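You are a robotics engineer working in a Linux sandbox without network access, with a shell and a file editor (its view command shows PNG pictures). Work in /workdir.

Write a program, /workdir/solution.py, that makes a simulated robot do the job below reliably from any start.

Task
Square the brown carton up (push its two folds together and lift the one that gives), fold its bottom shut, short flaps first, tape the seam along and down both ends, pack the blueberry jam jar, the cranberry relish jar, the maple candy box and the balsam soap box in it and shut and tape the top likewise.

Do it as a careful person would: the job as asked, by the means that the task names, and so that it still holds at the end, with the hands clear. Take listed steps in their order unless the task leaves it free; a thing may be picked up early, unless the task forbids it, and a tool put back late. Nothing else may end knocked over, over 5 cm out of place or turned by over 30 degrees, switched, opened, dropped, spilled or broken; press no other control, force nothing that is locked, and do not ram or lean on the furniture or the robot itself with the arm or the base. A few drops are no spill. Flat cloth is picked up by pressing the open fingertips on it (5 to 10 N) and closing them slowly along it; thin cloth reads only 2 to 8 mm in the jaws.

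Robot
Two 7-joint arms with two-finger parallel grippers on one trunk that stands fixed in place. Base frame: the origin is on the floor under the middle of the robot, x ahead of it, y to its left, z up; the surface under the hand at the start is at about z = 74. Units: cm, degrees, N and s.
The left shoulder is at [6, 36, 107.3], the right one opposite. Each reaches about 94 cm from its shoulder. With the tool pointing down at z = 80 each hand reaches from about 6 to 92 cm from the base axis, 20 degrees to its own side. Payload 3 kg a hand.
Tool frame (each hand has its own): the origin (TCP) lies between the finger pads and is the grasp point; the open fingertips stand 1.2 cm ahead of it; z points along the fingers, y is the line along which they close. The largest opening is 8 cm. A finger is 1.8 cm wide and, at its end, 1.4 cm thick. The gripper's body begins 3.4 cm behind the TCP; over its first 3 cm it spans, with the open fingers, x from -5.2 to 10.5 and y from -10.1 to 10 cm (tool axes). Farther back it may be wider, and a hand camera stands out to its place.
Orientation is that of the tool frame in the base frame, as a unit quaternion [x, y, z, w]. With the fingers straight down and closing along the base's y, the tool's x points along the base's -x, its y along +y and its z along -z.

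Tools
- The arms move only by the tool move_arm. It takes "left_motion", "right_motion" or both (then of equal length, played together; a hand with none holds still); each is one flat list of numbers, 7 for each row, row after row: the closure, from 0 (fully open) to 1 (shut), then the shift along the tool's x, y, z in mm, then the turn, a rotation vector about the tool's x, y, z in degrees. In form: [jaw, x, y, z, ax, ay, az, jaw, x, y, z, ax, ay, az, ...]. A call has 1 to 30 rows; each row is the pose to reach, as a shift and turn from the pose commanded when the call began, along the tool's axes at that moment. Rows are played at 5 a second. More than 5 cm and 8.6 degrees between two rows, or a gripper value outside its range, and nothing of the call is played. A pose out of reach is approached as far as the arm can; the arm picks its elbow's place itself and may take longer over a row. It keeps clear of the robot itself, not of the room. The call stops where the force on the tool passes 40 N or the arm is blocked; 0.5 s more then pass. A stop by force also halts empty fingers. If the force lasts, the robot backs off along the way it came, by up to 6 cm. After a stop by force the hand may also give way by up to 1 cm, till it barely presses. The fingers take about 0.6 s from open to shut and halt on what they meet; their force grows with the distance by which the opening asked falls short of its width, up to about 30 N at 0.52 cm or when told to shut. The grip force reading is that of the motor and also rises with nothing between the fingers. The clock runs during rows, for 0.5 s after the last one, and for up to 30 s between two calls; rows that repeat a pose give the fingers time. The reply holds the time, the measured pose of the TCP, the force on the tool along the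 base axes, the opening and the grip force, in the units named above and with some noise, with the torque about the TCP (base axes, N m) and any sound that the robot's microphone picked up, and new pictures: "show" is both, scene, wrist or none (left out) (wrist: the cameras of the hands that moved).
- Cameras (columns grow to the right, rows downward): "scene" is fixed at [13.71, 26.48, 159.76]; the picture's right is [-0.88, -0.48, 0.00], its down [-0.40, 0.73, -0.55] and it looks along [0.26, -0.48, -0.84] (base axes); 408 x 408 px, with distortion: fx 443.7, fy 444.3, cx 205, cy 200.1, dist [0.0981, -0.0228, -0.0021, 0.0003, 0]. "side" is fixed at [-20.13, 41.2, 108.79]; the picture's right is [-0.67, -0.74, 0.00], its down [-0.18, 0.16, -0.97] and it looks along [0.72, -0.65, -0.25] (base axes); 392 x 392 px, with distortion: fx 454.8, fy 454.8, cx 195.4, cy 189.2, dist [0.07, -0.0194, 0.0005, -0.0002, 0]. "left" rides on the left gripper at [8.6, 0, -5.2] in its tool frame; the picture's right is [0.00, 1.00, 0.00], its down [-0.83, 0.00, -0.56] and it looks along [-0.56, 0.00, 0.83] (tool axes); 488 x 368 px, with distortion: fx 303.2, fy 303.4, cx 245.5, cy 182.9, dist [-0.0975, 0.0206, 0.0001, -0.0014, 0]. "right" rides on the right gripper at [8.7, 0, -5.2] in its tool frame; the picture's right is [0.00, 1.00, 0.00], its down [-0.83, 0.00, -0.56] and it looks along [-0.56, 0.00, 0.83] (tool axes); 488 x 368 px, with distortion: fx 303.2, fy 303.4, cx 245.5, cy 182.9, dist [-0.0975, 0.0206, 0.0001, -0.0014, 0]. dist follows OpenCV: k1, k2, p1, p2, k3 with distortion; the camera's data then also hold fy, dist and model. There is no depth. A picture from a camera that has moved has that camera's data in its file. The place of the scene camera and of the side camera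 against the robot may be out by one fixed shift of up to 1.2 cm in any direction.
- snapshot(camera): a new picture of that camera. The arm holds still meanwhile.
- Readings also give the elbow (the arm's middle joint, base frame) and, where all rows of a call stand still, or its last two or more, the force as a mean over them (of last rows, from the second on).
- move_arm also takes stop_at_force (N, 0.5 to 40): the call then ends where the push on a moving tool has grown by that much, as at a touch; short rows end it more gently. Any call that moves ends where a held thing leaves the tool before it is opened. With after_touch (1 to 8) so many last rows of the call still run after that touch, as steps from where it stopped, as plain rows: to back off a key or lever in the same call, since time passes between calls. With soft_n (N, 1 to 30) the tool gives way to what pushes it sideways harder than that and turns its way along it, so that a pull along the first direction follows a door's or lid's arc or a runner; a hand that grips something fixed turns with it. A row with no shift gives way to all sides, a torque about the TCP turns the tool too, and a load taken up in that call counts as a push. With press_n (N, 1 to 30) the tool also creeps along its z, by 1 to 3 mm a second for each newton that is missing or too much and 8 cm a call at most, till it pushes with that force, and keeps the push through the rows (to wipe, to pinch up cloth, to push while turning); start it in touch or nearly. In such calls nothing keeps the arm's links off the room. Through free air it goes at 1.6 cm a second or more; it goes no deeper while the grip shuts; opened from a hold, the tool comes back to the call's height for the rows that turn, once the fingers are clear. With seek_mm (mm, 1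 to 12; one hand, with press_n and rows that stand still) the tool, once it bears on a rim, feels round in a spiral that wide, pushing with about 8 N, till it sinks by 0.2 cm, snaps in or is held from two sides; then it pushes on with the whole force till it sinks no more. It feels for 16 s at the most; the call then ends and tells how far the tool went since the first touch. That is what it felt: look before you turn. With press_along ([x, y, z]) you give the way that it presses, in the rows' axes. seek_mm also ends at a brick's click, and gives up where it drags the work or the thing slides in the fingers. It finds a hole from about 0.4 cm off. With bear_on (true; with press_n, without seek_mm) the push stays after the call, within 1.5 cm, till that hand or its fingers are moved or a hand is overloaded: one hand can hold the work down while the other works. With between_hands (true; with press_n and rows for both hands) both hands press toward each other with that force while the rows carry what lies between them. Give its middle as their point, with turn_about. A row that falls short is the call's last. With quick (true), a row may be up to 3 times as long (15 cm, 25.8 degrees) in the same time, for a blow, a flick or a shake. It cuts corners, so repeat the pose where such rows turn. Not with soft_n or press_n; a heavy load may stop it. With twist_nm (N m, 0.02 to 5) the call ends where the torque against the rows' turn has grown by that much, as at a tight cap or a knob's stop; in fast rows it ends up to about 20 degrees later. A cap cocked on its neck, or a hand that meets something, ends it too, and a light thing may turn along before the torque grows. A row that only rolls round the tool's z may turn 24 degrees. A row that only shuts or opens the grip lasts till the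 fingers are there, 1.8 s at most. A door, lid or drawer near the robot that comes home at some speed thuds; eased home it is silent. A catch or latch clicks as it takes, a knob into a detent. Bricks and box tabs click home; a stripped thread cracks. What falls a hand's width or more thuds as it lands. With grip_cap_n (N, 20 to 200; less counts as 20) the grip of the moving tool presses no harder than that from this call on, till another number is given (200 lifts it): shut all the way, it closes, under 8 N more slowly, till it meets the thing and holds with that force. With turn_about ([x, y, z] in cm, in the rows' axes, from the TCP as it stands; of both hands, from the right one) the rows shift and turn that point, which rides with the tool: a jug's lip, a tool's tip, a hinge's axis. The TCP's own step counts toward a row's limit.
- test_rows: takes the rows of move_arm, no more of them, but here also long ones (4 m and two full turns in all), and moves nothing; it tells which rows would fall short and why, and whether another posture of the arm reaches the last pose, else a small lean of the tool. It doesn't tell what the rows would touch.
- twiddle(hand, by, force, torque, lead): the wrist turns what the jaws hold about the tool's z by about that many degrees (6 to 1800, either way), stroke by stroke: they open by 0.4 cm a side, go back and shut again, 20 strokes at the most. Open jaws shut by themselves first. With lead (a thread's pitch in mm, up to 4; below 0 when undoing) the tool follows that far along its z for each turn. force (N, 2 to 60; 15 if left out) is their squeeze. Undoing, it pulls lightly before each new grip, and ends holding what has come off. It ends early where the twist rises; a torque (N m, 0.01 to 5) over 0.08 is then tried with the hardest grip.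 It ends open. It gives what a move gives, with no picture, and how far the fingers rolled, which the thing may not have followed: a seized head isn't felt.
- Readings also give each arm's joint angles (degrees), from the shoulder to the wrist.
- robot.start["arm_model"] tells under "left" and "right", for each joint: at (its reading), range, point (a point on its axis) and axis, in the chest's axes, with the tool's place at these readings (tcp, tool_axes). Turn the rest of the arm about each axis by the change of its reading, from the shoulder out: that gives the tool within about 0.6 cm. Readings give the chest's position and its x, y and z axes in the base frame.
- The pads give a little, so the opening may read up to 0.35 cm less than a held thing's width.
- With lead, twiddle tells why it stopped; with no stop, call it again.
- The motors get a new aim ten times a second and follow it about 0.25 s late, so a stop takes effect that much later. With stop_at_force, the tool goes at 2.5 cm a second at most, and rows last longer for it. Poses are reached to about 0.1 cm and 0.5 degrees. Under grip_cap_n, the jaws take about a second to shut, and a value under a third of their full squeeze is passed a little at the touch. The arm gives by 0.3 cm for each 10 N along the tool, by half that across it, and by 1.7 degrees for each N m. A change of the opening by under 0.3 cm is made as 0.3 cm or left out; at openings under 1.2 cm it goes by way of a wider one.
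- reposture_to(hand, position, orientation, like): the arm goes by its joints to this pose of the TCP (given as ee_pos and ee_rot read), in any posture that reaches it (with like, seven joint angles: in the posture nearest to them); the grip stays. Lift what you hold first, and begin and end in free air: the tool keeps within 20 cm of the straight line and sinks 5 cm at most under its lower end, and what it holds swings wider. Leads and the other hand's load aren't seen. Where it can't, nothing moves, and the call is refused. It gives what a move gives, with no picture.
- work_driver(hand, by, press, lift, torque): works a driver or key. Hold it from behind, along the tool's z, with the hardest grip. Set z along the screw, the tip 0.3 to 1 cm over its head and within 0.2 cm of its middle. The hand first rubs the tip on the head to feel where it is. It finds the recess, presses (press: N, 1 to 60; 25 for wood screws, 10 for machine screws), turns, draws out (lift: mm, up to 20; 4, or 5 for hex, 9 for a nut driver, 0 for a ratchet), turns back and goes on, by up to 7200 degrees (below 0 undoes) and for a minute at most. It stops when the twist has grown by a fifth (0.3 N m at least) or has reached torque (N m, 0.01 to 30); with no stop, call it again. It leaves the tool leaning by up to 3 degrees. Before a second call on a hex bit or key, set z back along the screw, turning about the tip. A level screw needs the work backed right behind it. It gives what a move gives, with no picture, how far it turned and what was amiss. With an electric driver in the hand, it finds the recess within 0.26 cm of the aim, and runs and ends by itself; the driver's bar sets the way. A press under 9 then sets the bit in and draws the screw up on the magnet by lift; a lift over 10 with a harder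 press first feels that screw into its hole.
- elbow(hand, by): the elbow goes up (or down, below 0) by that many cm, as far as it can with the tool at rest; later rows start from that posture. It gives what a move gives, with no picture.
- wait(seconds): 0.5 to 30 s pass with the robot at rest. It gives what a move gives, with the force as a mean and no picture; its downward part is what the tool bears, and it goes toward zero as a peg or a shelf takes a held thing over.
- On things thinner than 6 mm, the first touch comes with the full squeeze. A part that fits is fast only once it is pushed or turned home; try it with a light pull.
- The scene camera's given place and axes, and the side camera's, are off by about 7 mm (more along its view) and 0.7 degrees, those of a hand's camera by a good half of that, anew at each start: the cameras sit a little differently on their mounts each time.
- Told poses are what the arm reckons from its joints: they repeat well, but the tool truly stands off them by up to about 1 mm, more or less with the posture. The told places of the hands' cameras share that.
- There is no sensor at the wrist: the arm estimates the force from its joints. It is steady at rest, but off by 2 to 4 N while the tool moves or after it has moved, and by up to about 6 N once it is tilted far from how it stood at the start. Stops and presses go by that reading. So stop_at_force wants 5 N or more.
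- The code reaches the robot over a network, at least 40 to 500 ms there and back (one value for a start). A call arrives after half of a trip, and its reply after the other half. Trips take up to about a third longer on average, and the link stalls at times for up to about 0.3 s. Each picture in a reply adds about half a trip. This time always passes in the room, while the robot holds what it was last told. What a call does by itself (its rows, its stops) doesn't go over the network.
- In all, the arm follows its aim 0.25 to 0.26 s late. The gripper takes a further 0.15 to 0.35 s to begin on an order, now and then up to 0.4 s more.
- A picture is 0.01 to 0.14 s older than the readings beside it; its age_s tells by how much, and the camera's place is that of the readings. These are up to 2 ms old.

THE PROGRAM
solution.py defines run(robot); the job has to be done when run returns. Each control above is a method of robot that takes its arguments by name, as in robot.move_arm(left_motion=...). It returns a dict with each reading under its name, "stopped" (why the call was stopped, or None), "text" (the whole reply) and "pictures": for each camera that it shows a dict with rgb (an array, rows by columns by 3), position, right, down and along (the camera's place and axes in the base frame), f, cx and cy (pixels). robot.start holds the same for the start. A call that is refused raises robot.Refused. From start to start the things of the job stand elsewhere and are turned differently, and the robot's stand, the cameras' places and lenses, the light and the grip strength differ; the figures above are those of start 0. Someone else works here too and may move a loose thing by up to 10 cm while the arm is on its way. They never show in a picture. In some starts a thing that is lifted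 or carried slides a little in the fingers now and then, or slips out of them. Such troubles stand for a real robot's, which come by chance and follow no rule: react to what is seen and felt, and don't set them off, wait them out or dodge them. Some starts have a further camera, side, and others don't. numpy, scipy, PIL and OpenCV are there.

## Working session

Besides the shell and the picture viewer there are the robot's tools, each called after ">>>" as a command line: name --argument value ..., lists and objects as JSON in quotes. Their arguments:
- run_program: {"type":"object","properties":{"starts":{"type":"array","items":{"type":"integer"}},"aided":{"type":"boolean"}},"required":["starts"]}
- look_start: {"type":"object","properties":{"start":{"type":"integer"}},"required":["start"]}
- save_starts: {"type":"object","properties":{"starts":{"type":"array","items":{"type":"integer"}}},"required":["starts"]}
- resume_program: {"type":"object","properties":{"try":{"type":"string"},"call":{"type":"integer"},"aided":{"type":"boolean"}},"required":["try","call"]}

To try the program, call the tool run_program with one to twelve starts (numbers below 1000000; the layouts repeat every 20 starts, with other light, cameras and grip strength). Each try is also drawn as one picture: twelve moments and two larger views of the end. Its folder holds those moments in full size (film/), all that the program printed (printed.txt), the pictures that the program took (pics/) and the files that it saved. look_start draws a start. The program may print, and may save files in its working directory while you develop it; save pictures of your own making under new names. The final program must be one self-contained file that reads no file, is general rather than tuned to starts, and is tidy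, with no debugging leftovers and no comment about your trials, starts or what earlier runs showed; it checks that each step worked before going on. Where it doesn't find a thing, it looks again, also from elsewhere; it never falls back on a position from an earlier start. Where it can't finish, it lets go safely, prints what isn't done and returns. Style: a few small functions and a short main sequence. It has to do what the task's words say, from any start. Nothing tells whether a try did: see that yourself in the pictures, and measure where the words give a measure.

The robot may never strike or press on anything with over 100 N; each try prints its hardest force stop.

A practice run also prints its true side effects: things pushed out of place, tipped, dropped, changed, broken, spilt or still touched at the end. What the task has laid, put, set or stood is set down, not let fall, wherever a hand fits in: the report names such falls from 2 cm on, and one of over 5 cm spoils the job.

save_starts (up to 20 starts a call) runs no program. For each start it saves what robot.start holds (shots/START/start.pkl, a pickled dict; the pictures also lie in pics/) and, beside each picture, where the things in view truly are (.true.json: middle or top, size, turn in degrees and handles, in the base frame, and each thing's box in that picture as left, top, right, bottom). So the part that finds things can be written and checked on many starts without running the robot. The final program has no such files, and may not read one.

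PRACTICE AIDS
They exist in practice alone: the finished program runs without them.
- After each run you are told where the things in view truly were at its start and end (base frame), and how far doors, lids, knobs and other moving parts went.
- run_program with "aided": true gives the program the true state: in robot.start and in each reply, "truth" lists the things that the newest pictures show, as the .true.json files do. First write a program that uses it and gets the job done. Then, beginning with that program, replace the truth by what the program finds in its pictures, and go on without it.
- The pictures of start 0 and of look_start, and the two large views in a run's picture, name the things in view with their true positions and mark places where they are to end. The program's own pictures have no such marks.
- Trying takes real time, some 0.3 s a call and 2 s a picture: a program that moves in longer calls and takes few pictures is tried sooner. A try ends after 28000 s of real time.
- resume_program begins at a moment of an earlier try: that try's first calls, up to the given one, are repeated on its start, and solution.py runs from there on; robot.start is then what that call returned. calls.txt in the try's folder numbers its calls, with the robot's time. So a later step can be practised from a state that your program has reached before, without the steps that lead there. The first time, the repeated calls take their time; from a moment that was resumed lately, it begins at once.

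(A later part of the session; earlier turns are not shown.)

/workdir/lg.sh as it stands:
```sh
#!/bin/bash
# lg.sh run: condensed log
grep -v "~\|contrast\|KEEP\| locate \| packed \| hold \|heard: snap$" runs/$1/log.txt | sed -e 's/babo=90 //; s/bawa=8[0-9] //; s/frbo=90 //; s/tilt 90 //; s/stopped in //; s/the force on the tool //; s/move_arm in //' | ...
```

>>> run_program --starts '[166,114,135,137,140,121,122,123]' --aided true

```text
start 166: the program ran to its end; ended at 877 s after 396 calls; force stops 0; side effects: maple candy box was let fall 2 cm into its place; balsam soap box was let fall 3 cm into its place; picture: runs/064_start166/film.png
truly, at the start (base frame, cm): brown carton middle [61.3, -20.5, 74.2], turned -106.0 degrees; blueberry jam jar middle [73.5, 4.1, 76.8], turned 84.0 degrees; brown carton inside top [56.5, -19.1, 81.8], turned -106.0 degrees; cranberry relish jar middle [73.7, 13.9, 76.8], turned -109.0 degrees; maple candy box middle [60.0, 3.6, 75.5], turned 170.0 degrees; balsam soap box middle [55.7, 18.0, 75.5], turned 60.0 degrees; brown carton back bottom flap middle [48.2, -32.4, 75.1], turned to 0.0 degrees (shut 90.0, open 0.0); brown carton right bottom flap middle [47.6, -35.8, 74.4], turned to -0.0 degrees (shut 90.0, open 0.0); brown carton back wall middle [57.2, -34.9, 75.1], turned to 178.0 degrees (shut 90.0, open 0.0); brown carton right wall middle [56.3, -38.3, 74.4], turned to 2.0 degrees (shut 90.0, open 0.0); brown carton front bottom flap middle [52.3, -17.9, 74.2], turned to 0.0 degrees (shut 90.0, open 0.0); brown carton left bottom flap middle [53.6, -14.7, 74.8], turned to 0.0 degrees (shut 90.0, open 0.0); brown carton back top flap middle [66.3, -37.5, 75.1], turned to 0.0 degrees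 (shut 90.0, open 0.0); brown carton left wall middle [62.3, -17.1, 74.8], turned to 2.0 degrees (shut 90.0, open 0.0); brown carton right top flap middle [64.9, -40.7, 74.4], turned to -0.0 degrees (shut 90.0, open 0.0); brown carton front top flap middle [70.3, -23.0, 74.2], turned to 0.0 degrees (shut 90.0, open 0.0)
truly, at the end (base frame, cm): brown carton middle [54.2, -27.5, 79.7], turned -117.0 degrees; blueberry jam jar middle [44.3, -22.3, 77.2], turned -177.0 degrees; brown carton inside top [47.3, -24.0, 74.8], turned -117.0 degrees; cranberry relish jar middle [50.4, -25.4, 77.2], turned 161.0 degrees; maple candy box middle [43.2, -29.5, 76.2], turned 159.0 degrees; balsam soap box middle [50.2, -17.5, 76.2], turned 148.0 degrees; brown carton right top flap middle [44.1, -30.5, 84.8], turned to 92.0 degrees (shut 90.0, open 0.0); brown carton right wall middle [42.3, -33.8, 79.7], turned to 91.5 degrees (shut 90.0, open 0.0); brown carton front top flap middle [50.7, -25.8, 85.3], turned to 90.3 degrees (shut 90.0, open 0.0); red tape gun middle [66.2, -55.7, 76.9], turned 9.0 degrees; brown carton back top flap middle [44.1, -21.9, 85.3], turned to 90.5 degrees (shut 90.0, open 0.0); brown carton right bottom flap middle [44.1, -30.5, 74.5], turned to 89.7 degrees (shut 90.0, open 0.0)
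truly, parts that move: brown carton back bottom flap turns from 90 (shut) to 0 (open) degrees: 0 at the start, 0 to 90.6 on the way, 90.1 at the end; brown carton right bottom flap turns from 90 (shut) to 0 (open) degrees: -0 at the start, -0 to 149.7 on the way, 89.7 at the end; brown carton back wall turns from 90 (shut) to 0 (open) degrees: 178 at the start, 45 to 178 on the way, 88.5 at the end; brown carton right wall turns from 90 (shut) to 0 (open) degrees: 2 at the start, 2 to 135 on the way, 91.5 at the end; brown carton front bottom flap turns from 90 (shut) to 0 (open) degrees: 0 at the start, 0 to 90.4 on the way, 90 at the end; brown carton left bottom flap turns from 90 (shut) to 0 (open) degrees: 0 at the start, -0.5 to 157 on the way, 89.7 at the end; brown carton back top flap turns from 90 (shut) to 0 (open) degrees: 0 at the start, -164.3 to 90.5 on the way, 90.5 at the end; brown carton left wall turns from 90 (shut) to 0 (open) degrees: 2 at the start, 2 to 135 on the way, 91.5 at the end
the tape gun slipped; it is taken up again
the tape gun slipped; it is taken up again
DONE

start 114: the program ran to its end; ended at 771 s after 342 calls; force stops 0; side effects: none; picture: runs/064_start114/film.png
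truly, at the start (base frame, cm): brown carton middle [47.6, -17.6, 74.2], turned -94.0 degrees; blueberry jam jar middle [63.4, 6.1, 76.8], turned 159.0 degrees; brown carton inside top [42.7, -17.3, 81.8], turned -94.0 degrees; cranberry relish jar middle [64.2, 14.7, 76.8], turned -90.0 degrees; maple candy box middle [42.0, 3.3, 75.5], turned -137.0 degrees; balsam soap box middle [44.9, 17.2, 75.5], turned -153.0 degrees; brown carton back top flap middle [55.8, -33.3, 75.1], turned to 0.0 degrees (shut 90.0, open 0.0); brown carton back wall middle [46.5, -32.6, 75.1], turned to 178.0 degrees (shut 90.0, open 0.0); brown carton right top flap middle [55.2, -36.8, 74.4], turned to -0.0 degrees (shut 90.0, open 0.0); brown carton right wall middle [46.2, -36.1, 74.4], turned to 2.0 degrees (shut 90.0, open 0.0); brown carton front top flap middle [57.0, -18.3, 74.2], turned to 0.0 degrees (shut 90.0, open 0.0); brown carton left top flap middle [56.8, -14.8, 74.8], turned to 0.0 degrees (shut 90.0, open 0.0); brown carton back bottom flap middle [37.1, -31.9, 75.1], turned to 0.0 degrees (shut 90.0, open 0.0); brown carton left wall middle [47.9, -14.1, 74.8], turned to 2.0 degrees (shut 90.0, open 0.0); brown carton right bottom flap middle [37.2, -35.4, 74.4], turned to -0.0 degrees (shut 90.0, open 0.0); brown carton front bottom flap middle [38.3, -16.9, 74.2], turned to 0.0 degrees (shut 90.0, open 0.0)
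truly, at the end (base frame, cm): brown carton middle [49.4, -26.9, 79.7], turned -111.0 degrees; blueberry jam jar middle [39.4, -22.6, 77.1], turned -95.0 degrees; brown carton inside top [42.2, -24.2, 74.8], turned -111.0 degrees; cranberry relish jar middle [45.7, -25.5, 77.1], turned -168.0 degrees; maple candy box middle [38.2, -29.8, 76.2], turned 166.0 degrees; balsam soap box middle [44.4, -17.2, 76.2], turned -25.0 degrees; red tape gun middle [54.3, -55.0, 76.9], turned 23.0 degrees; brown carton right top flap middle [39.8, -30.8, 84.6], turned to 94.6 degrees (shut 90.0, open 0.0); brown carton right wall middle [38.3, -34.3, 79.7], turned to 92.3 degrees (shut 90.0, open 0.0); brown carton front top flap middle [45.8, -25.5, 85.3], turned to 90.4 degrees (shut 90.0, open 0.0); brown carton back top flap middle [38.8, -22.2, 85.3], turned to 90.4 degrees (shut 90.0, open 0.0); brown carton right bottom flap middle [39.8, -30.8, 74.5], turned to 89.7 degrees (shut 90.0, open 0.0)
truly, parts that move: brown carton back top flap turns from 90 (shut) to 0 (open) degrees: 0 at the start, -160.5 to 90.4 on the way, 90.4 at the end; brown carton back wall turns from 90 (shut) to 0 (open) degrees: 178 at the start, 45 to 178 on the way, 87.7 at the end; brown carton right top flap turns from 90 (shut) to 0 (open) degrees: -0 at the start, -163.2 to 156.7 on the way, 94.6 at the end; brown carton right wall turns from 90 (shut) to 0 (open) degrees: 2 at the start, 2 to 135 on the way, 92.3 at the end; brown carton front top flap turns from 90 (shut) to 0 (open) degrees: 0 at the start, -160.8 to 90.5 on the way, 90.4 at the end; brown carton left top flap turns from 90 (shut) to 0 (open) degrees: 0 at the start, -158.7 to 155.4 on the way, 93.3 at the end; brown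 carton back bottom flap turns from 90 (shut) to 0 (open) degrees: 0 at the start, 0 to 90.5 on the way, 90 at the end; brown carton left wall turns from 90 (shut) to 0 (open) degrees: 2 at the start, 2 to 135 on the way, 92.3 at the end
DONE

start 135: the program ran to its end; ended at 857 s after 369 calls; force stops 0; side effects: maple candy box was let fall 2 cm into its place; balsam soap box was let fall 3 cm into its place; picture: runs/064_start135/film.png
truly, at the start (base frame, cm): brown carton middle [48.3, -14.9, 74.2], turned -69.0 degrees; blueberry jam jar middle [56.4, 11.4, 76.8], turned -106.0 degrees; brown carton inside top [43.6, -16.7, 81.8], turned -69.0 degrees; cranberry relish jar middle [52.5, 21.4, 76.8], turned 79.0 degrees; maple candy box middle [42.3, 9.9, 75.5], turned -136.0 degrees; balsam soap box middle [40.4, 23.8, 75.5], turned 1.0 degrees; carton leaflet middle [80.1, -12.5, 87.3], turned -78.0 degrees; brown carton back top flap middle [62.4, -25.5, 75.1], turned to 0.0 degrees (shut 90.0, open 0.0); brown carton right top flap middle [63.3, -29.0, 74.4], turned to -0.0 degrees (shut 90.0, open 0.0); brown carton front top flap middle [57.0, -11.5, 74.2], turned to 0.0 degrees (shut 90.0, open 0.0); brown carton back wall middle [53.6, -28.9, 75.1], turned to 178.0 degrees (shut 90.0, open 0.0); brown carton left top flap middle [55.4, -8.4, 74.8], turned to 0.0 degrees (shut 90.0, open 0.0); brown carton left wall middle [47.0, -11.6, 74.8], turned to 2.0 degrees (shut 90.0, open 0.0); brown carton back bottom flap middle [44.9, -32.3, 75.1], turned to 0.0 degrees (shut 90.0, open 0.0); brown carton right bottom flap middle [46.5, -35.4, 74.4], turned to -0.0 degrees (shut 90.0, open 0.0); brown carton front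 bottom flap middle [39.5, -18.3, 74.2], turned to 0.0 degrees (shut 90.0, open 0.0)
truly, at the end (base frame, cm): brown carton middle [49.3, -26.8, 79.7], turned -110.0 degrees; blueberry jam jar middle [39.2, -22.5, 77.1], turned -1.0 degrees; brown carton inside top [42.1, -24.1, 74.8], turned -110.0 degrees; cranberry relish jar middle [45.2, -25.1, 77.1], turned -4.0 degrees; maple candy box middle [38.9, -29.8, 76.2], turned -15.0 degrees; balsam soap box middle [44.6, -17.0, 76.2], turned -27.0 degrees; red tape gun middle [46.5, -50.2, 76.9], turned 14.0 degrees; brown carton right top flap middle [39.8, -30.8, 84.8], turned to 91.5 degrees (shut 90.0, open 0.0); brown carton right wall middle [38.3, -34.3, 79.7], turned to 92.3 degrees (shut 90.0, open 0.0); brown carton front top flap middle [45.7, -25.5, 85.3], turned to 90.3 degrees (shut 90.0, open 0.0); brown carton back top flap middle [38.6, -22.2, 85.3], turned to 90.5 degrees (shut 90.0, open 0.0); brown carton right bottom flap middle [39.8, -30.8, 74.5], turned to 89.7 degrees (shut 90.0, open 0.0)
truly, parts that move: brown carton back top flap turns from 90 (shut) to 0 (open) degrees: 0 at the start, -161.8 to 90.5 on the way, 90.5 at the end; brown carton right top flap turns from 90 (shut) to 0 (open) degrees: -0 at the start, -163 to 154.4 on the way, 91.5 at the end; brown carton front top flap turns from 90 (shut) to 0 (open) degrees: 0 at the start, -158.8 to 90.4 on the way, 90.3 at the end; brown carton back wall turns from 90 (shut) to 0 (open) degrees: 178 at the start, 45 to 178 on the way, 87.7 at the end; brown carton left top flap turns from 90 (shut) to 0 (open) degrees: 0 at the start, -158.9 to 158.5 on the way, 96.1 at the end; brown carton left wall turns from 90 (shut) to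 0 (open) degrees: 2 at the start, 2 to 135 on the way, 92.3 at the end; brown carton back bottom flap turns from 90 (shut) to 0 (open) degrees: 0 at the start, 0 to 90.5 on the way, 90 at the end; brown carton right bottom flap turns from 90 (shut) to 0 (open) degrees: -0 at the start, -0.1 to 153.1 on the way, 89.7 at the end
DONE

start 137: the program ran to its end; ended at 859 s after 372 calls; force stops 0; side effects: maple candy box was let fall 3 cm into its place; balsam soap box was let fall 4 cm into its place; picture: runs/064_start137/film.png
truly, at the start (base frame, cm): brown carton middle [50.9, -10.3, 74.2], turned -104.0 degrees; blueberry jam jar middle [52.6, 10.0, 76.8], turned -164.0 degrees; brown carton inside top [46.1, -9.2, 81.8], turned -104.0 degrees; cranberry relish jar middle [59.3, 26.6, 76.8], turned -134.0 degrees; maple candy box middle [40.5, 9.2, 75.5], turned -102.0 degrees; balsam soap box middle [44.3, 22.0, 75.5], turned 72.0 degrees; carton leaflet middle [80.8, -16.0, 87.3], turned -81.0 degrees; brown carton front top flap middle [60.1, -12.5, 74.2], turned to 0.0 degrees (shut 90.0, open 0.0); brown carton back top flap middle [56.6, -27.1, 75.1], turned to 0.0 degrees (shut 90.0, open 0.0); brown carton left top flap middle [60.5, -9.0, 74.8], turned to 0.0 degrees (shut 90.0, open 0.0); brown carton right top flap middle [55.4, -30.4, 74.4], turned to -0.0 degrees (shut 90.0, open 0.0); brown carton left wall middle [51.8, -6.9, 74.8], turned to 2.0 degrees (shut 90.0, open 0.0); brown carton back wall middle [47.4, -24.9, 75.1], turned to 178.0 degrees (shut 90.0, open 0.0); brown carton right wall middle [46.6, -28.4, 74.4], turned to 2.0 degrees (shut 90.0, open 0.0); brown carton left bottom flap middle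 [43.0, -4.8, 74.8], turned to 0.0 degrees (shut 90.0, open 0.0); brown carton front bottom flap middle [41.8, -8.1, 74.2], turned to 0.0 degrees (shut 90.0, open 0.0)
truly, at the end (base frame, cm): brown carton middle [49.6, -27.4, 79.7], turned -111.0 degrees; blueberry jam jar middle [39.5, -23.3, 77.1], turned -60.0 degrees; brown carton inside top [42.4, -24.7, 74.8], turned -111.0 degrees; cranberry relish jar middle [45.6, -25.7, 77.1], turned 135.0 degrees; maple candy box middle [39.3, -31.3, 76.2], turned -14.0 degrees; balsam soap box middle [45.6, -17.9, 76.2], turned 154.0 degrees; red tape gun middle [49.4, -49.6, 76.9], turned 18.0 degrees; brown carton right top flap middle [40.0, -31.3, 84.5], turned to 96.0 degrees (shut 90.0, open 0.0); brown carton right wall middle [38.5, -34.8, 79.7], turned to 92.2 degrees (shut 90.0, open 0.0); brown carton front top flap middle [46.0, -26.1, 85.3], turned to 90.4 degrees (shut 90.0, open 0.0); brown carton back top flap middle [39.0, -22.7, 85.3], turned to 90.5 degrees (shut 90.0, open 0.0); brown carton right bottom flap middle [40.0, -31.3, 74.5], turned to 89.7 degrees (shut 90.0, open 0.0)
truly, parts that move: brown carton front top flap turns from 90 (shut) to 0 (open) degrees: 0 at the start, -155.2 to 90.5 on the way, 90.4 at the end; brown carton back top flap turns from 90 (shut) to 0 (open) degrees: 0 at the start, -163 to 90.6 on the way, 90.5 at the end; brown carton left top flap turns from 90 (shut) to 0 (open) degrees: 0 at the start, -160.8 to 154.9 on the way, 95.7 at the end; brown carton right top flap turns from 90 (shut) to 0 (open) degrees: -0 at the start, -159.6 to 158.3 on the way, 96 at the end; brown carton left wall turns from 90 (shut) to 0 (open) degrees: 2 at the start, 2 to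 135 on the way, 92.2 at the end; brown carton back wall turns from 90 (shut) to 0 (open) degrees: 178 at the start, 45 to 178 on the way, 87.8 at the end; brown carton right wall turns from 90 (shut) to 0 (open) degrees: 2 at the start, 2 to 135 on the way, 92.2 at the end; brown carton left bottom flap turns from 90 (shut) to 0 (open) degrees: 0 at the start, -0.3 to 155.9 on the way, 89.7 at the end
DONE

start 140: the program ran to its end; ended at 943 s after 376 calls; force stops 0; side effects: none; picture: runs/064_start140/film.png
truly, at the start (base frame, cm): brown carton middle [43.0, -19.0, 74.2], turned -90.0 degrees; blueberry jam jar middle [52.2, -3.2, 76.8], turned -174.0 degrees; brown carton inside top [38.0, -19.0, 81.8], turned -90.0 degrees; cranberry relish jar middle [48.5, 9.6, 76.8], turned 71.0 degrees; maple candy box middle [40.1, 0.4, 75.5], turned -177.0 degrees; balsam soap box middle [35.4, 9.4, 75.5], turned -167.0 degrees; brown carton back wall middle [43.0, -34.0, 75.1], turned to 178.0 degrees (shut 90.0, open 0.0); brown carton back top flap middle [52.4, -34.0, 75.1], turned to 0.0 degrees (shut 90.0, open 0.0); brown carton right wall middle [43.0, -37.5, 74.4], turned to 2.0 degrees (shut 90.0, open 0.0); brown carton right top flap middle [52.0, -37.5, 74.4], turned to -0.0 degrees (shut 90.0, open 0.0); brown carton back bottom flap middle [33.6, -34.0, 75.1], turned to 0.0 degrees (shut 90.0, open 0.0); brown carton right bottom flap middle [34.0, -37.5, 74.4], turned to -0.0 degrees (shut 90.0, open 0.0); brown carton front top flap middle [52.4, -19.0, 74.2], turned to 0.0 degrees (shut 90.0, open 0.0); red tape gun middle [44.5, -59.5, 76.9], turned 10.0 degrees; brown carton left wall middle [43.0, -15.5, 74.8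], turned to 2.0 degrees (shut 90.0, open 0.0); brown carton left top flap middle [52.0, -15.5, 74.8], turned to 0.0 degrees (shut 90.0, open 0.0)
truly, at the end (base frame, cm): brown carton middle [49.2, -27.7, 79.7], turned -111.0 degrees; blueberry jam jar middle [39.0, -23.4, 77.1], turned -76.0 degrees; brown carton inside top [42.0, -25.0, 74.8], turned -111.0 degrees; cranberry relish jar middle [45.1, -26.2, 77.1], turned -3.0 degrees; maple candy box middle [40.1, -30.4, 76.2], turned -14.0 degrees; balsam soap box middle [44.4, -17.9, 76.2], turned -28.0 degrees; red tape gun middle [45.5, -59.8, 76.9], turned 11.0 degrees; brown carton right top flap middle [39.6, -31.6, 84.8], turned to 91.6 degrees (shut 90.0, open 0.0); brown carton right wall middle [38.1, -35.1, 79.7], turned to 92.3 degrees (shut 90.0, open 0.0); brown carton front top flap middle [45.6, -26.3, 85.3], turned to 90.3 degrees (shut 90.0, open 0.0); brown carton back top flap middle [38.6, -23.0, 85.3], turned to 90.5 degrees (shut 90.0, open 0.0); brown carton right bottom flap middle [39.6, -31.6, 74.5], turned to 89.7 degrees (shut 90.0, open 0.0)
truly, parts that move: brown carton back wall turns from 90 (shut) to 0 (open) degrees: 178 at the start, 45 to 178 on the way, 87.7 at the end; brown carton back top flap turns from 90 (shut) to 0 (open) degrees: 0 at the start, -160.2 to 90.5 on the way, 90.5 at the end; brown carton right wall turns from 90 (shut) to 0 (open) degrees: 2 at the start, 2 to 135 on the way, 92.3 at the end; brown carton right top flap turns from 90 (shut) to 0 (open) degrees: -0 at the start, -160.6 to 154.2 on the way, 91.6 at the end; brown carton back bottom flap turns from 90 (shut) to 0 (open) degrees: 0 at the start, 0 to 90.5 on the way, 90 at the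 end; brown carton right bottom flap turns from 90 (shut) to 0 (open) degrees: -0 at the start, -0 to 154.1 on the way, 89.7 at the end; brown carton front top flap turns from 90 (shut) to 0 (open) degrees: 0 at the start, -161.2 to 90.4 on the way, 90.3 at the end; brown carton left wall turns from 90 (shut) to 0 (open) degrees: 2 at the start, 2 to 135 on the way, 92.3 at the end
DONE

start 121: the program ran to its end; ended at 897 s after 370 calls; force stops 1, the hardest at 40 N; side effects: maple candy box was let fall 3 cm into its place; picture: runs/064_start121/film.png
truly, at the start (base frame, cm): blueberry jam jar middle [59.3, 10.3, 76.8], turned 61.0 degrees; brown carton inside top [37.9, -20.9, 81.8], turned -62.0 degrees; cranberry relish jar middle [57.9, 22.2, 76.8], turned -40.0 degrees; maple candy box middle [43.4, 9.3, 75.5], turned 104.0 degrees; balsam soap box middle [40.8, 21.1, 75.5], turned 179.0 degrees; carton leaflet middle [82.2, -12.3, 87.3], turned -91.0 degrees; brown carton back top flap middle [57.7, -27.4, 75.1], turned to 0.0 degrees (shut 90.0, open 0.0); brown carton right top flap middle [59.0, -30.7, 74.4], turned to -0.0 degrees (shut 90.0, open 0.0); brown carton back wall middle [49.4, -31.8, 75.1], turned to 178.0 degrees (shut 90.0, open 0.0); brown carton front top flap middle [50.6, -14.2, 74.2], turned to 0.0 degrees (shut 90.0, open 0.0); brown carton left top flap middle [48.6, -11.3, 74.8], turned to 0.0 degrees (shut 90.0, open 0.0); brown carton back bottom flap middle [41.1, -36.3, 75.1], turned to 0.0 degrees (shut 90.0, open 0.0); brown carton left wall middle [40.7, -15.5, 74.8], turned to 2.0 degrees (shut 90.0, open 0.0); brown carton right bottom flap middle [43.1, -39.2, 74.4], turned to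 -0.0 degrees (shut 90.0, open 0.0); red tape gun middle [47.3, -52.2, 76.9], turned 12.0 degrees; brown carton front bottom flap middle [34.0, -23.0, 74.2], turned to 0.0 degrees (shut 90.0, open 0.0)
truly, at the end (base frame, cm): brown carton middle [49.5, -27.1, 79.7], turned -111.0 degrees; blueberry jam jar middle [39.0, -22.9, 77.1], turned 165.0 degrees; brown carton inside top [42.4, -24.3, 74.8], turned -111.0 degrees; cranberry relish jar middle [45.8, -25.7, 77.1], turned -127.0 degrees; maple candy box middle [39.6, -31.0, 76.2], turned 166.0 degrees; balsam soap box middle [44.6, -17.5, 76.2], turned 154.0 degrees; red tape gun middle [47.4, -52.3, 76.9], turned 12.0 degrees; brown carton right top flap middle [40.0, -31.0, 84.8], turned to 92.3 degrees (shut 90.0, open 0.0); brown carton right wall middle [38.4, -34.5, 79.7], turned to 92.3 degrees (shut 90.0, open 0.0); brown carton front top flap middle [46.0, -25.7, 85.3], turned to 90.3 degrees (shut 90.0, open 0.0); brown carton back top flap middle [39.0, -22.4, 85.3], turned to 90.4 degrees (shut 90.0, open 0.0); brown carton right bottom flap middle [40.0, -31.0, 74.5], turned to 89.7 degrees (shut 90.0, open 0.0)
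truly, parts that move: brown carton back top flap turns from 90 (shut) to 0 (open) degrees: 0 at the start, -160.2 to 90.5 on the way, 90.4 at the end; brown carton right top flap turns from 90 (shut) to 0 (open) degrees: -0 at the start, -164.2 to 156.4 on the way, 92.3 at the end; brown carton back wall turns from 90 (shut) to 0 (open) degrees: 178 at the start, 45 to 178 on the way, 87.7 at the end; brown carton front top flap turns from 90 (shut) to 0 (open) degrees: 0 at the start, -153.5 to 90.4 on the way, 90.3 at the end; brown carton left top flap turns from 90 (shut) to 0 (open) degrees: 0 at the start, -160.9 to 156.5 on the way, 95.2 at the end; brown carton back bottom flap turns from 90 (shut) to 0 (open) degrees: 0 at the start, 0 to 90.4 on the way, 90 at the end; brown carton left wall turns from 90 (shut) to 0 (open) degrees: 2 at the start, 2 to 135 on the way, 92.3 at the end; brown carton right bottom flap turns from 90 (shut) to 0 (open) degrees: -0 at the start, -0 to 154 on the way, 89.7 at the end
squaring is tried again: stopped in row 7 (right hand): the force on the tool passed its limit at 40 N (the readings are from after the stop); the commanded pose is now the measured one
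DONE

start 122: the program ran to its end; ended at 503 s after 219 calls; force stops 0; side effects: none; picture: runs/064_start122/film.png
truly, at the start (base frame, cm): brown carton middle [39.1, -18.5, 74.2], turned -86.0 degrees; blueberry jam jar middle [52.7, 1.0, 76.8], turned -85.0 degrees; brown carton inside top [34.2, -18.8, 81.8], turned -86.0 degrees; cranberry relish jar middle [53.7, 10.2, 76.8], turned -114.0 degrees; maple candy box middle [37.0, 1.6, 75.5], turned -63.0 degrees; balsam soap box middle [38.6, 13.9, 75.5], turned 29.0 degrees; brown carton back top flap middle [49.6, -32.7, 75.1], turned to 0.0 degrees (shut 90.0, open 0.0); brown carton front top flap middle [48.5, -17.7, 74.2], turned to 0.0 degrees (shut 90.0, open 0.0); brown carton right top flap middle [49.5, -36.2, 74.4], turned to -0.0 degrees (shut 90.0, open 0.0); brown carton left top flap middle [47.8, -14.3, 74.8], turned to 0.0 degrees (shut 90.0, open 0.0); carton leaflet middle [74.7, -19.8, 87.3], turned -94.0 degrees; brown carton back wall middle [40.3, -33.4, 75.1], turned to 178.0 degrees (shut 90.0, open 0.0); brown carton right wall middle [40.5, -36.9, 74.4], turned to 2.0 degrees (shut 90.0, open 0.0); brown carton left wall middle [38.8, -15.0, 74.8], turned to 2.0 degrees (shut 90.0, open 0.0); brown carton back bottom flap middle [30.9, -34.1, 75.1], turned to 0.0 degrees (shut 90.0, open 0.0); brown carton right bottom flap middle [31.6, -37.6, 74.4], turned to -0.0 degrees (shut 90.0, open 0.0)
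truly, at the end (base frame, cm): brown carton middle [49.4, -27.0, 79.7], turned -111.0 degrees; blueberry jam jar middle [60.1, 4.0, 76.8], turned -85.0 degrees; brown carton inside top [42.2, -24.3, 74.8], turned -111.0 degrees; cranberry relish jar middle [54.1, 13.1, 76.8], turned -114.0 degrees; maple candy box middle [47.1, 24.0, 75.5], turned -68.0 degrees; balsam soap box middle [38.6, 13.9, 75.5], turned 29.0 degrees; brown carton right top flap middle [38.3, -34.4, 88.7], turned to -0.1 degrees (shut 90.0, open 0.0); red tape gun middle [43.3, -56.1, 76.9], turned 23.0 degrees; brown carton front top flap middle [49.3, -27.0, 89.1], turned to 0.5 degrees (shut 90.0, open 0.0); brown carton right wall middle [38.3, -34.4, 79.7], turned to 92.3 degrees (shut 90.0, open 0.0); brown carton left top flap middle [46.3, -13.5, 88.7], turned to 0.0 degrees (shut 90.0, open 0.0); brown carton back top flap middle [35.3, -21.0, 89.1], turned to 1.3 degrees (shut 90.0, open 0.0); brown carton right bottom flap middle [39.8, -30.9, 74.6], turned to 91.0 degrees (shut 90.0, open 0.0)
truly, parts that move: brown carton back top flap turns from 90 (shut) to 0 (open) degrees: 0 at the start, 0 to 1.3 on the way, 1.3 at the end; brown carton front top flap turns from 90 (shut) to 0 (open) degrees: 0 at the start, 0 to 1.1 on the way, 0.5 at the end; brown carton right top flap turns from 90 (shut) to 0 (open) degrees: -0 at the start, -0.1 to -0 on the way, -0.1 at the end; brown carton left top flap turns from 90 (shut) to 0 (open) degrees: 0 at the start, 0 to 0 on the way, 0 at the end; brown carton back wall turns from 90 (shut) to 0 (open) degrees: 178 at the start, 45 to 178 on the way, 87.7 at the end; brown carton right wall turns from 90 (shut) to 0 (open) degrees: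 2 at the start, 2 to 135 on the way, 92.3 at the end; brown carton left wall turns from 90 (shut) to 0 (open) degrees: 2 at the start, 2 to 135 on the way, 92.3 at the end; brown carton back bottom flap turns from 90 (shut) to 0 (open) degrees: 0 at the start, 0 to 90.4 on the way, 90.3 at the end
STOP 5 it found no way there; nothing moved

start 123: the program ran to its end; ended at 857 s after 360 calls; force stops 0; side effects: balsam soap box was let fall 4 cm into its place; picture: runs/064_start123/film.png
truly, at the start (base frame, cm): brown carton middle [37.0, -19.2, 74.2], turned -93.0 degrees; blueberry jam jar middle [50.2, -1.8, 76.8], turned -100.0 degrees; brown carton inside top [32.0, -19.0, 81.8], turned -93.0 degrees; cranberry relish jar middle [47.2, 15.4, 76.8], turned -37.0 degrees; maple candy box middle [37.0, 0.2, 75.5], turned 63.0 degrees; balsam soap box middle [34.6, 12.6, 75.5], turned -129.0 degrees; carton leaflet middle [74.0, -33.3, 87.3], turned -82.0 degrees; brown carton back top flap middle [45.6, -34.7, 75.1], turned to 0.0 degrees (shut 90.0, open 0.0); brown carton right top flap middle [45.0, -38.2, 74.4], turned to -0.0 degrees (shut 90.0, open 0.0); red tape gun middle [42.7, -59.9, 76.9], turned 25.0 degrees; brown carton back wall middle [36.2, -34.2, 75.1], turned to 178.0 degrees (shut 90.0, open 0.0); brown carton right wall middle [36.0, -37.7, 74.4], turned to 2.0 degrees (shut 90.0, open 0.0); brown carton front top flap middle [46.3, -19.7, 74.2], turned to 0.0 degrees (shut 90.0, open 0.0); brown carton left top flap middle [46.1, -16.2, 74.8], turned to 0.0 degrees (shut 90.0, open 0.0); brown carton right bottom flap middle [27.0, -37.3, 74.4], turned to -0.0 degrees (shut 90.0, open 0.0); brown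 carton back bottom flap middle [26.8, -33.7, 75.1], turned to 0.0 degrees (shut 90.0, open 0.0)
truly, at the end (base frame, cm): brown carton middle [49.2, -26.9, 79.7], turned -112.0 degrees; blueberry jam jar middle [39.3, -21.9, 77.1], turned 7.0 degrees; brown carton inside top [42.0, -24.0, 74.8], turned -112.0 degrees; cranberry relish jar middle [45.5, -24.7, 77.1], turned -114.0 degrees; maple candy box middle [38.5, -29.3, 76.2], turned 162.0 degrees; balsam soap box middle [45.5, -16.9, 76.2], turned -30.0 degrees; red tape gun middle [43.4, -59.7, 76.9], turned 24.0 degrees; brown carton right top flap middle [39.5, -30.6, 84.8], turned to 91.7 degrees (shut 90.0, open 0.0); brown carton right wall middle [37.9, -34.0, 79.7], turned to 92.2 degrees (shut 90.0, open 0.0); brown carton front top flap middle [45.6, -25.4, 85.3], turned to 90.3 degrees (shut 90.0, open 0.0); brown carton back top flap middle [38.7, -22.0, 85.3], turned to 90.5 degrees (shut 90.0, open 0.0); brown carton right bottom flap middle [39.5, -30.6, 74.5], turned to 89.7 degrees (shut 90.0, open 0.0); carton leaflet middle [74.0, -33.4, 87.3], turned -82.0 degrees
truly, parts that move: brown carton back top flap turns from 90 (shut) to 0 (open) degrees: 0 at the start, -163.8 to 90.5 on the way, 90.5 at the end; brown carton right top flap turns from 90 (shut) to 0 (open) degrees: -0 at the start, -160.1 to 150.3 on the way, 91.7 at the end; brown carton back wall turns from 90 (shut) to 0 (open) degrees: 178 at the start, 45 to 178 on the way, 87.8 at the end; brown carton right wall turns from 90 (shut) to 0 (open) degrees: 2 at the start, 2 to 135 on the way, 92.2 at the end; brown carton front top flap turns from 90 (shut) to 0 (open) degrees: 0 at the start, -160.3 to 90.4 on the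 way, 90.3 at the end; brown carton left top flap turns from 90 (shut) to 0 (open) degrees: 0 at the start, -156.2 to 158.7 on the way, 96.7 at the end; brown carton right bottom flap turns from 90 (shut) to 0 (open) degrees: -0 at the start, -0 to 153.6 on the way, 89.7 at the end; brown carton back bottom flap turns from 90 (shut) to 0 (open) degrees: 0 at the start, 0 to 90.4 on the way, 90 at the end
DONE
```

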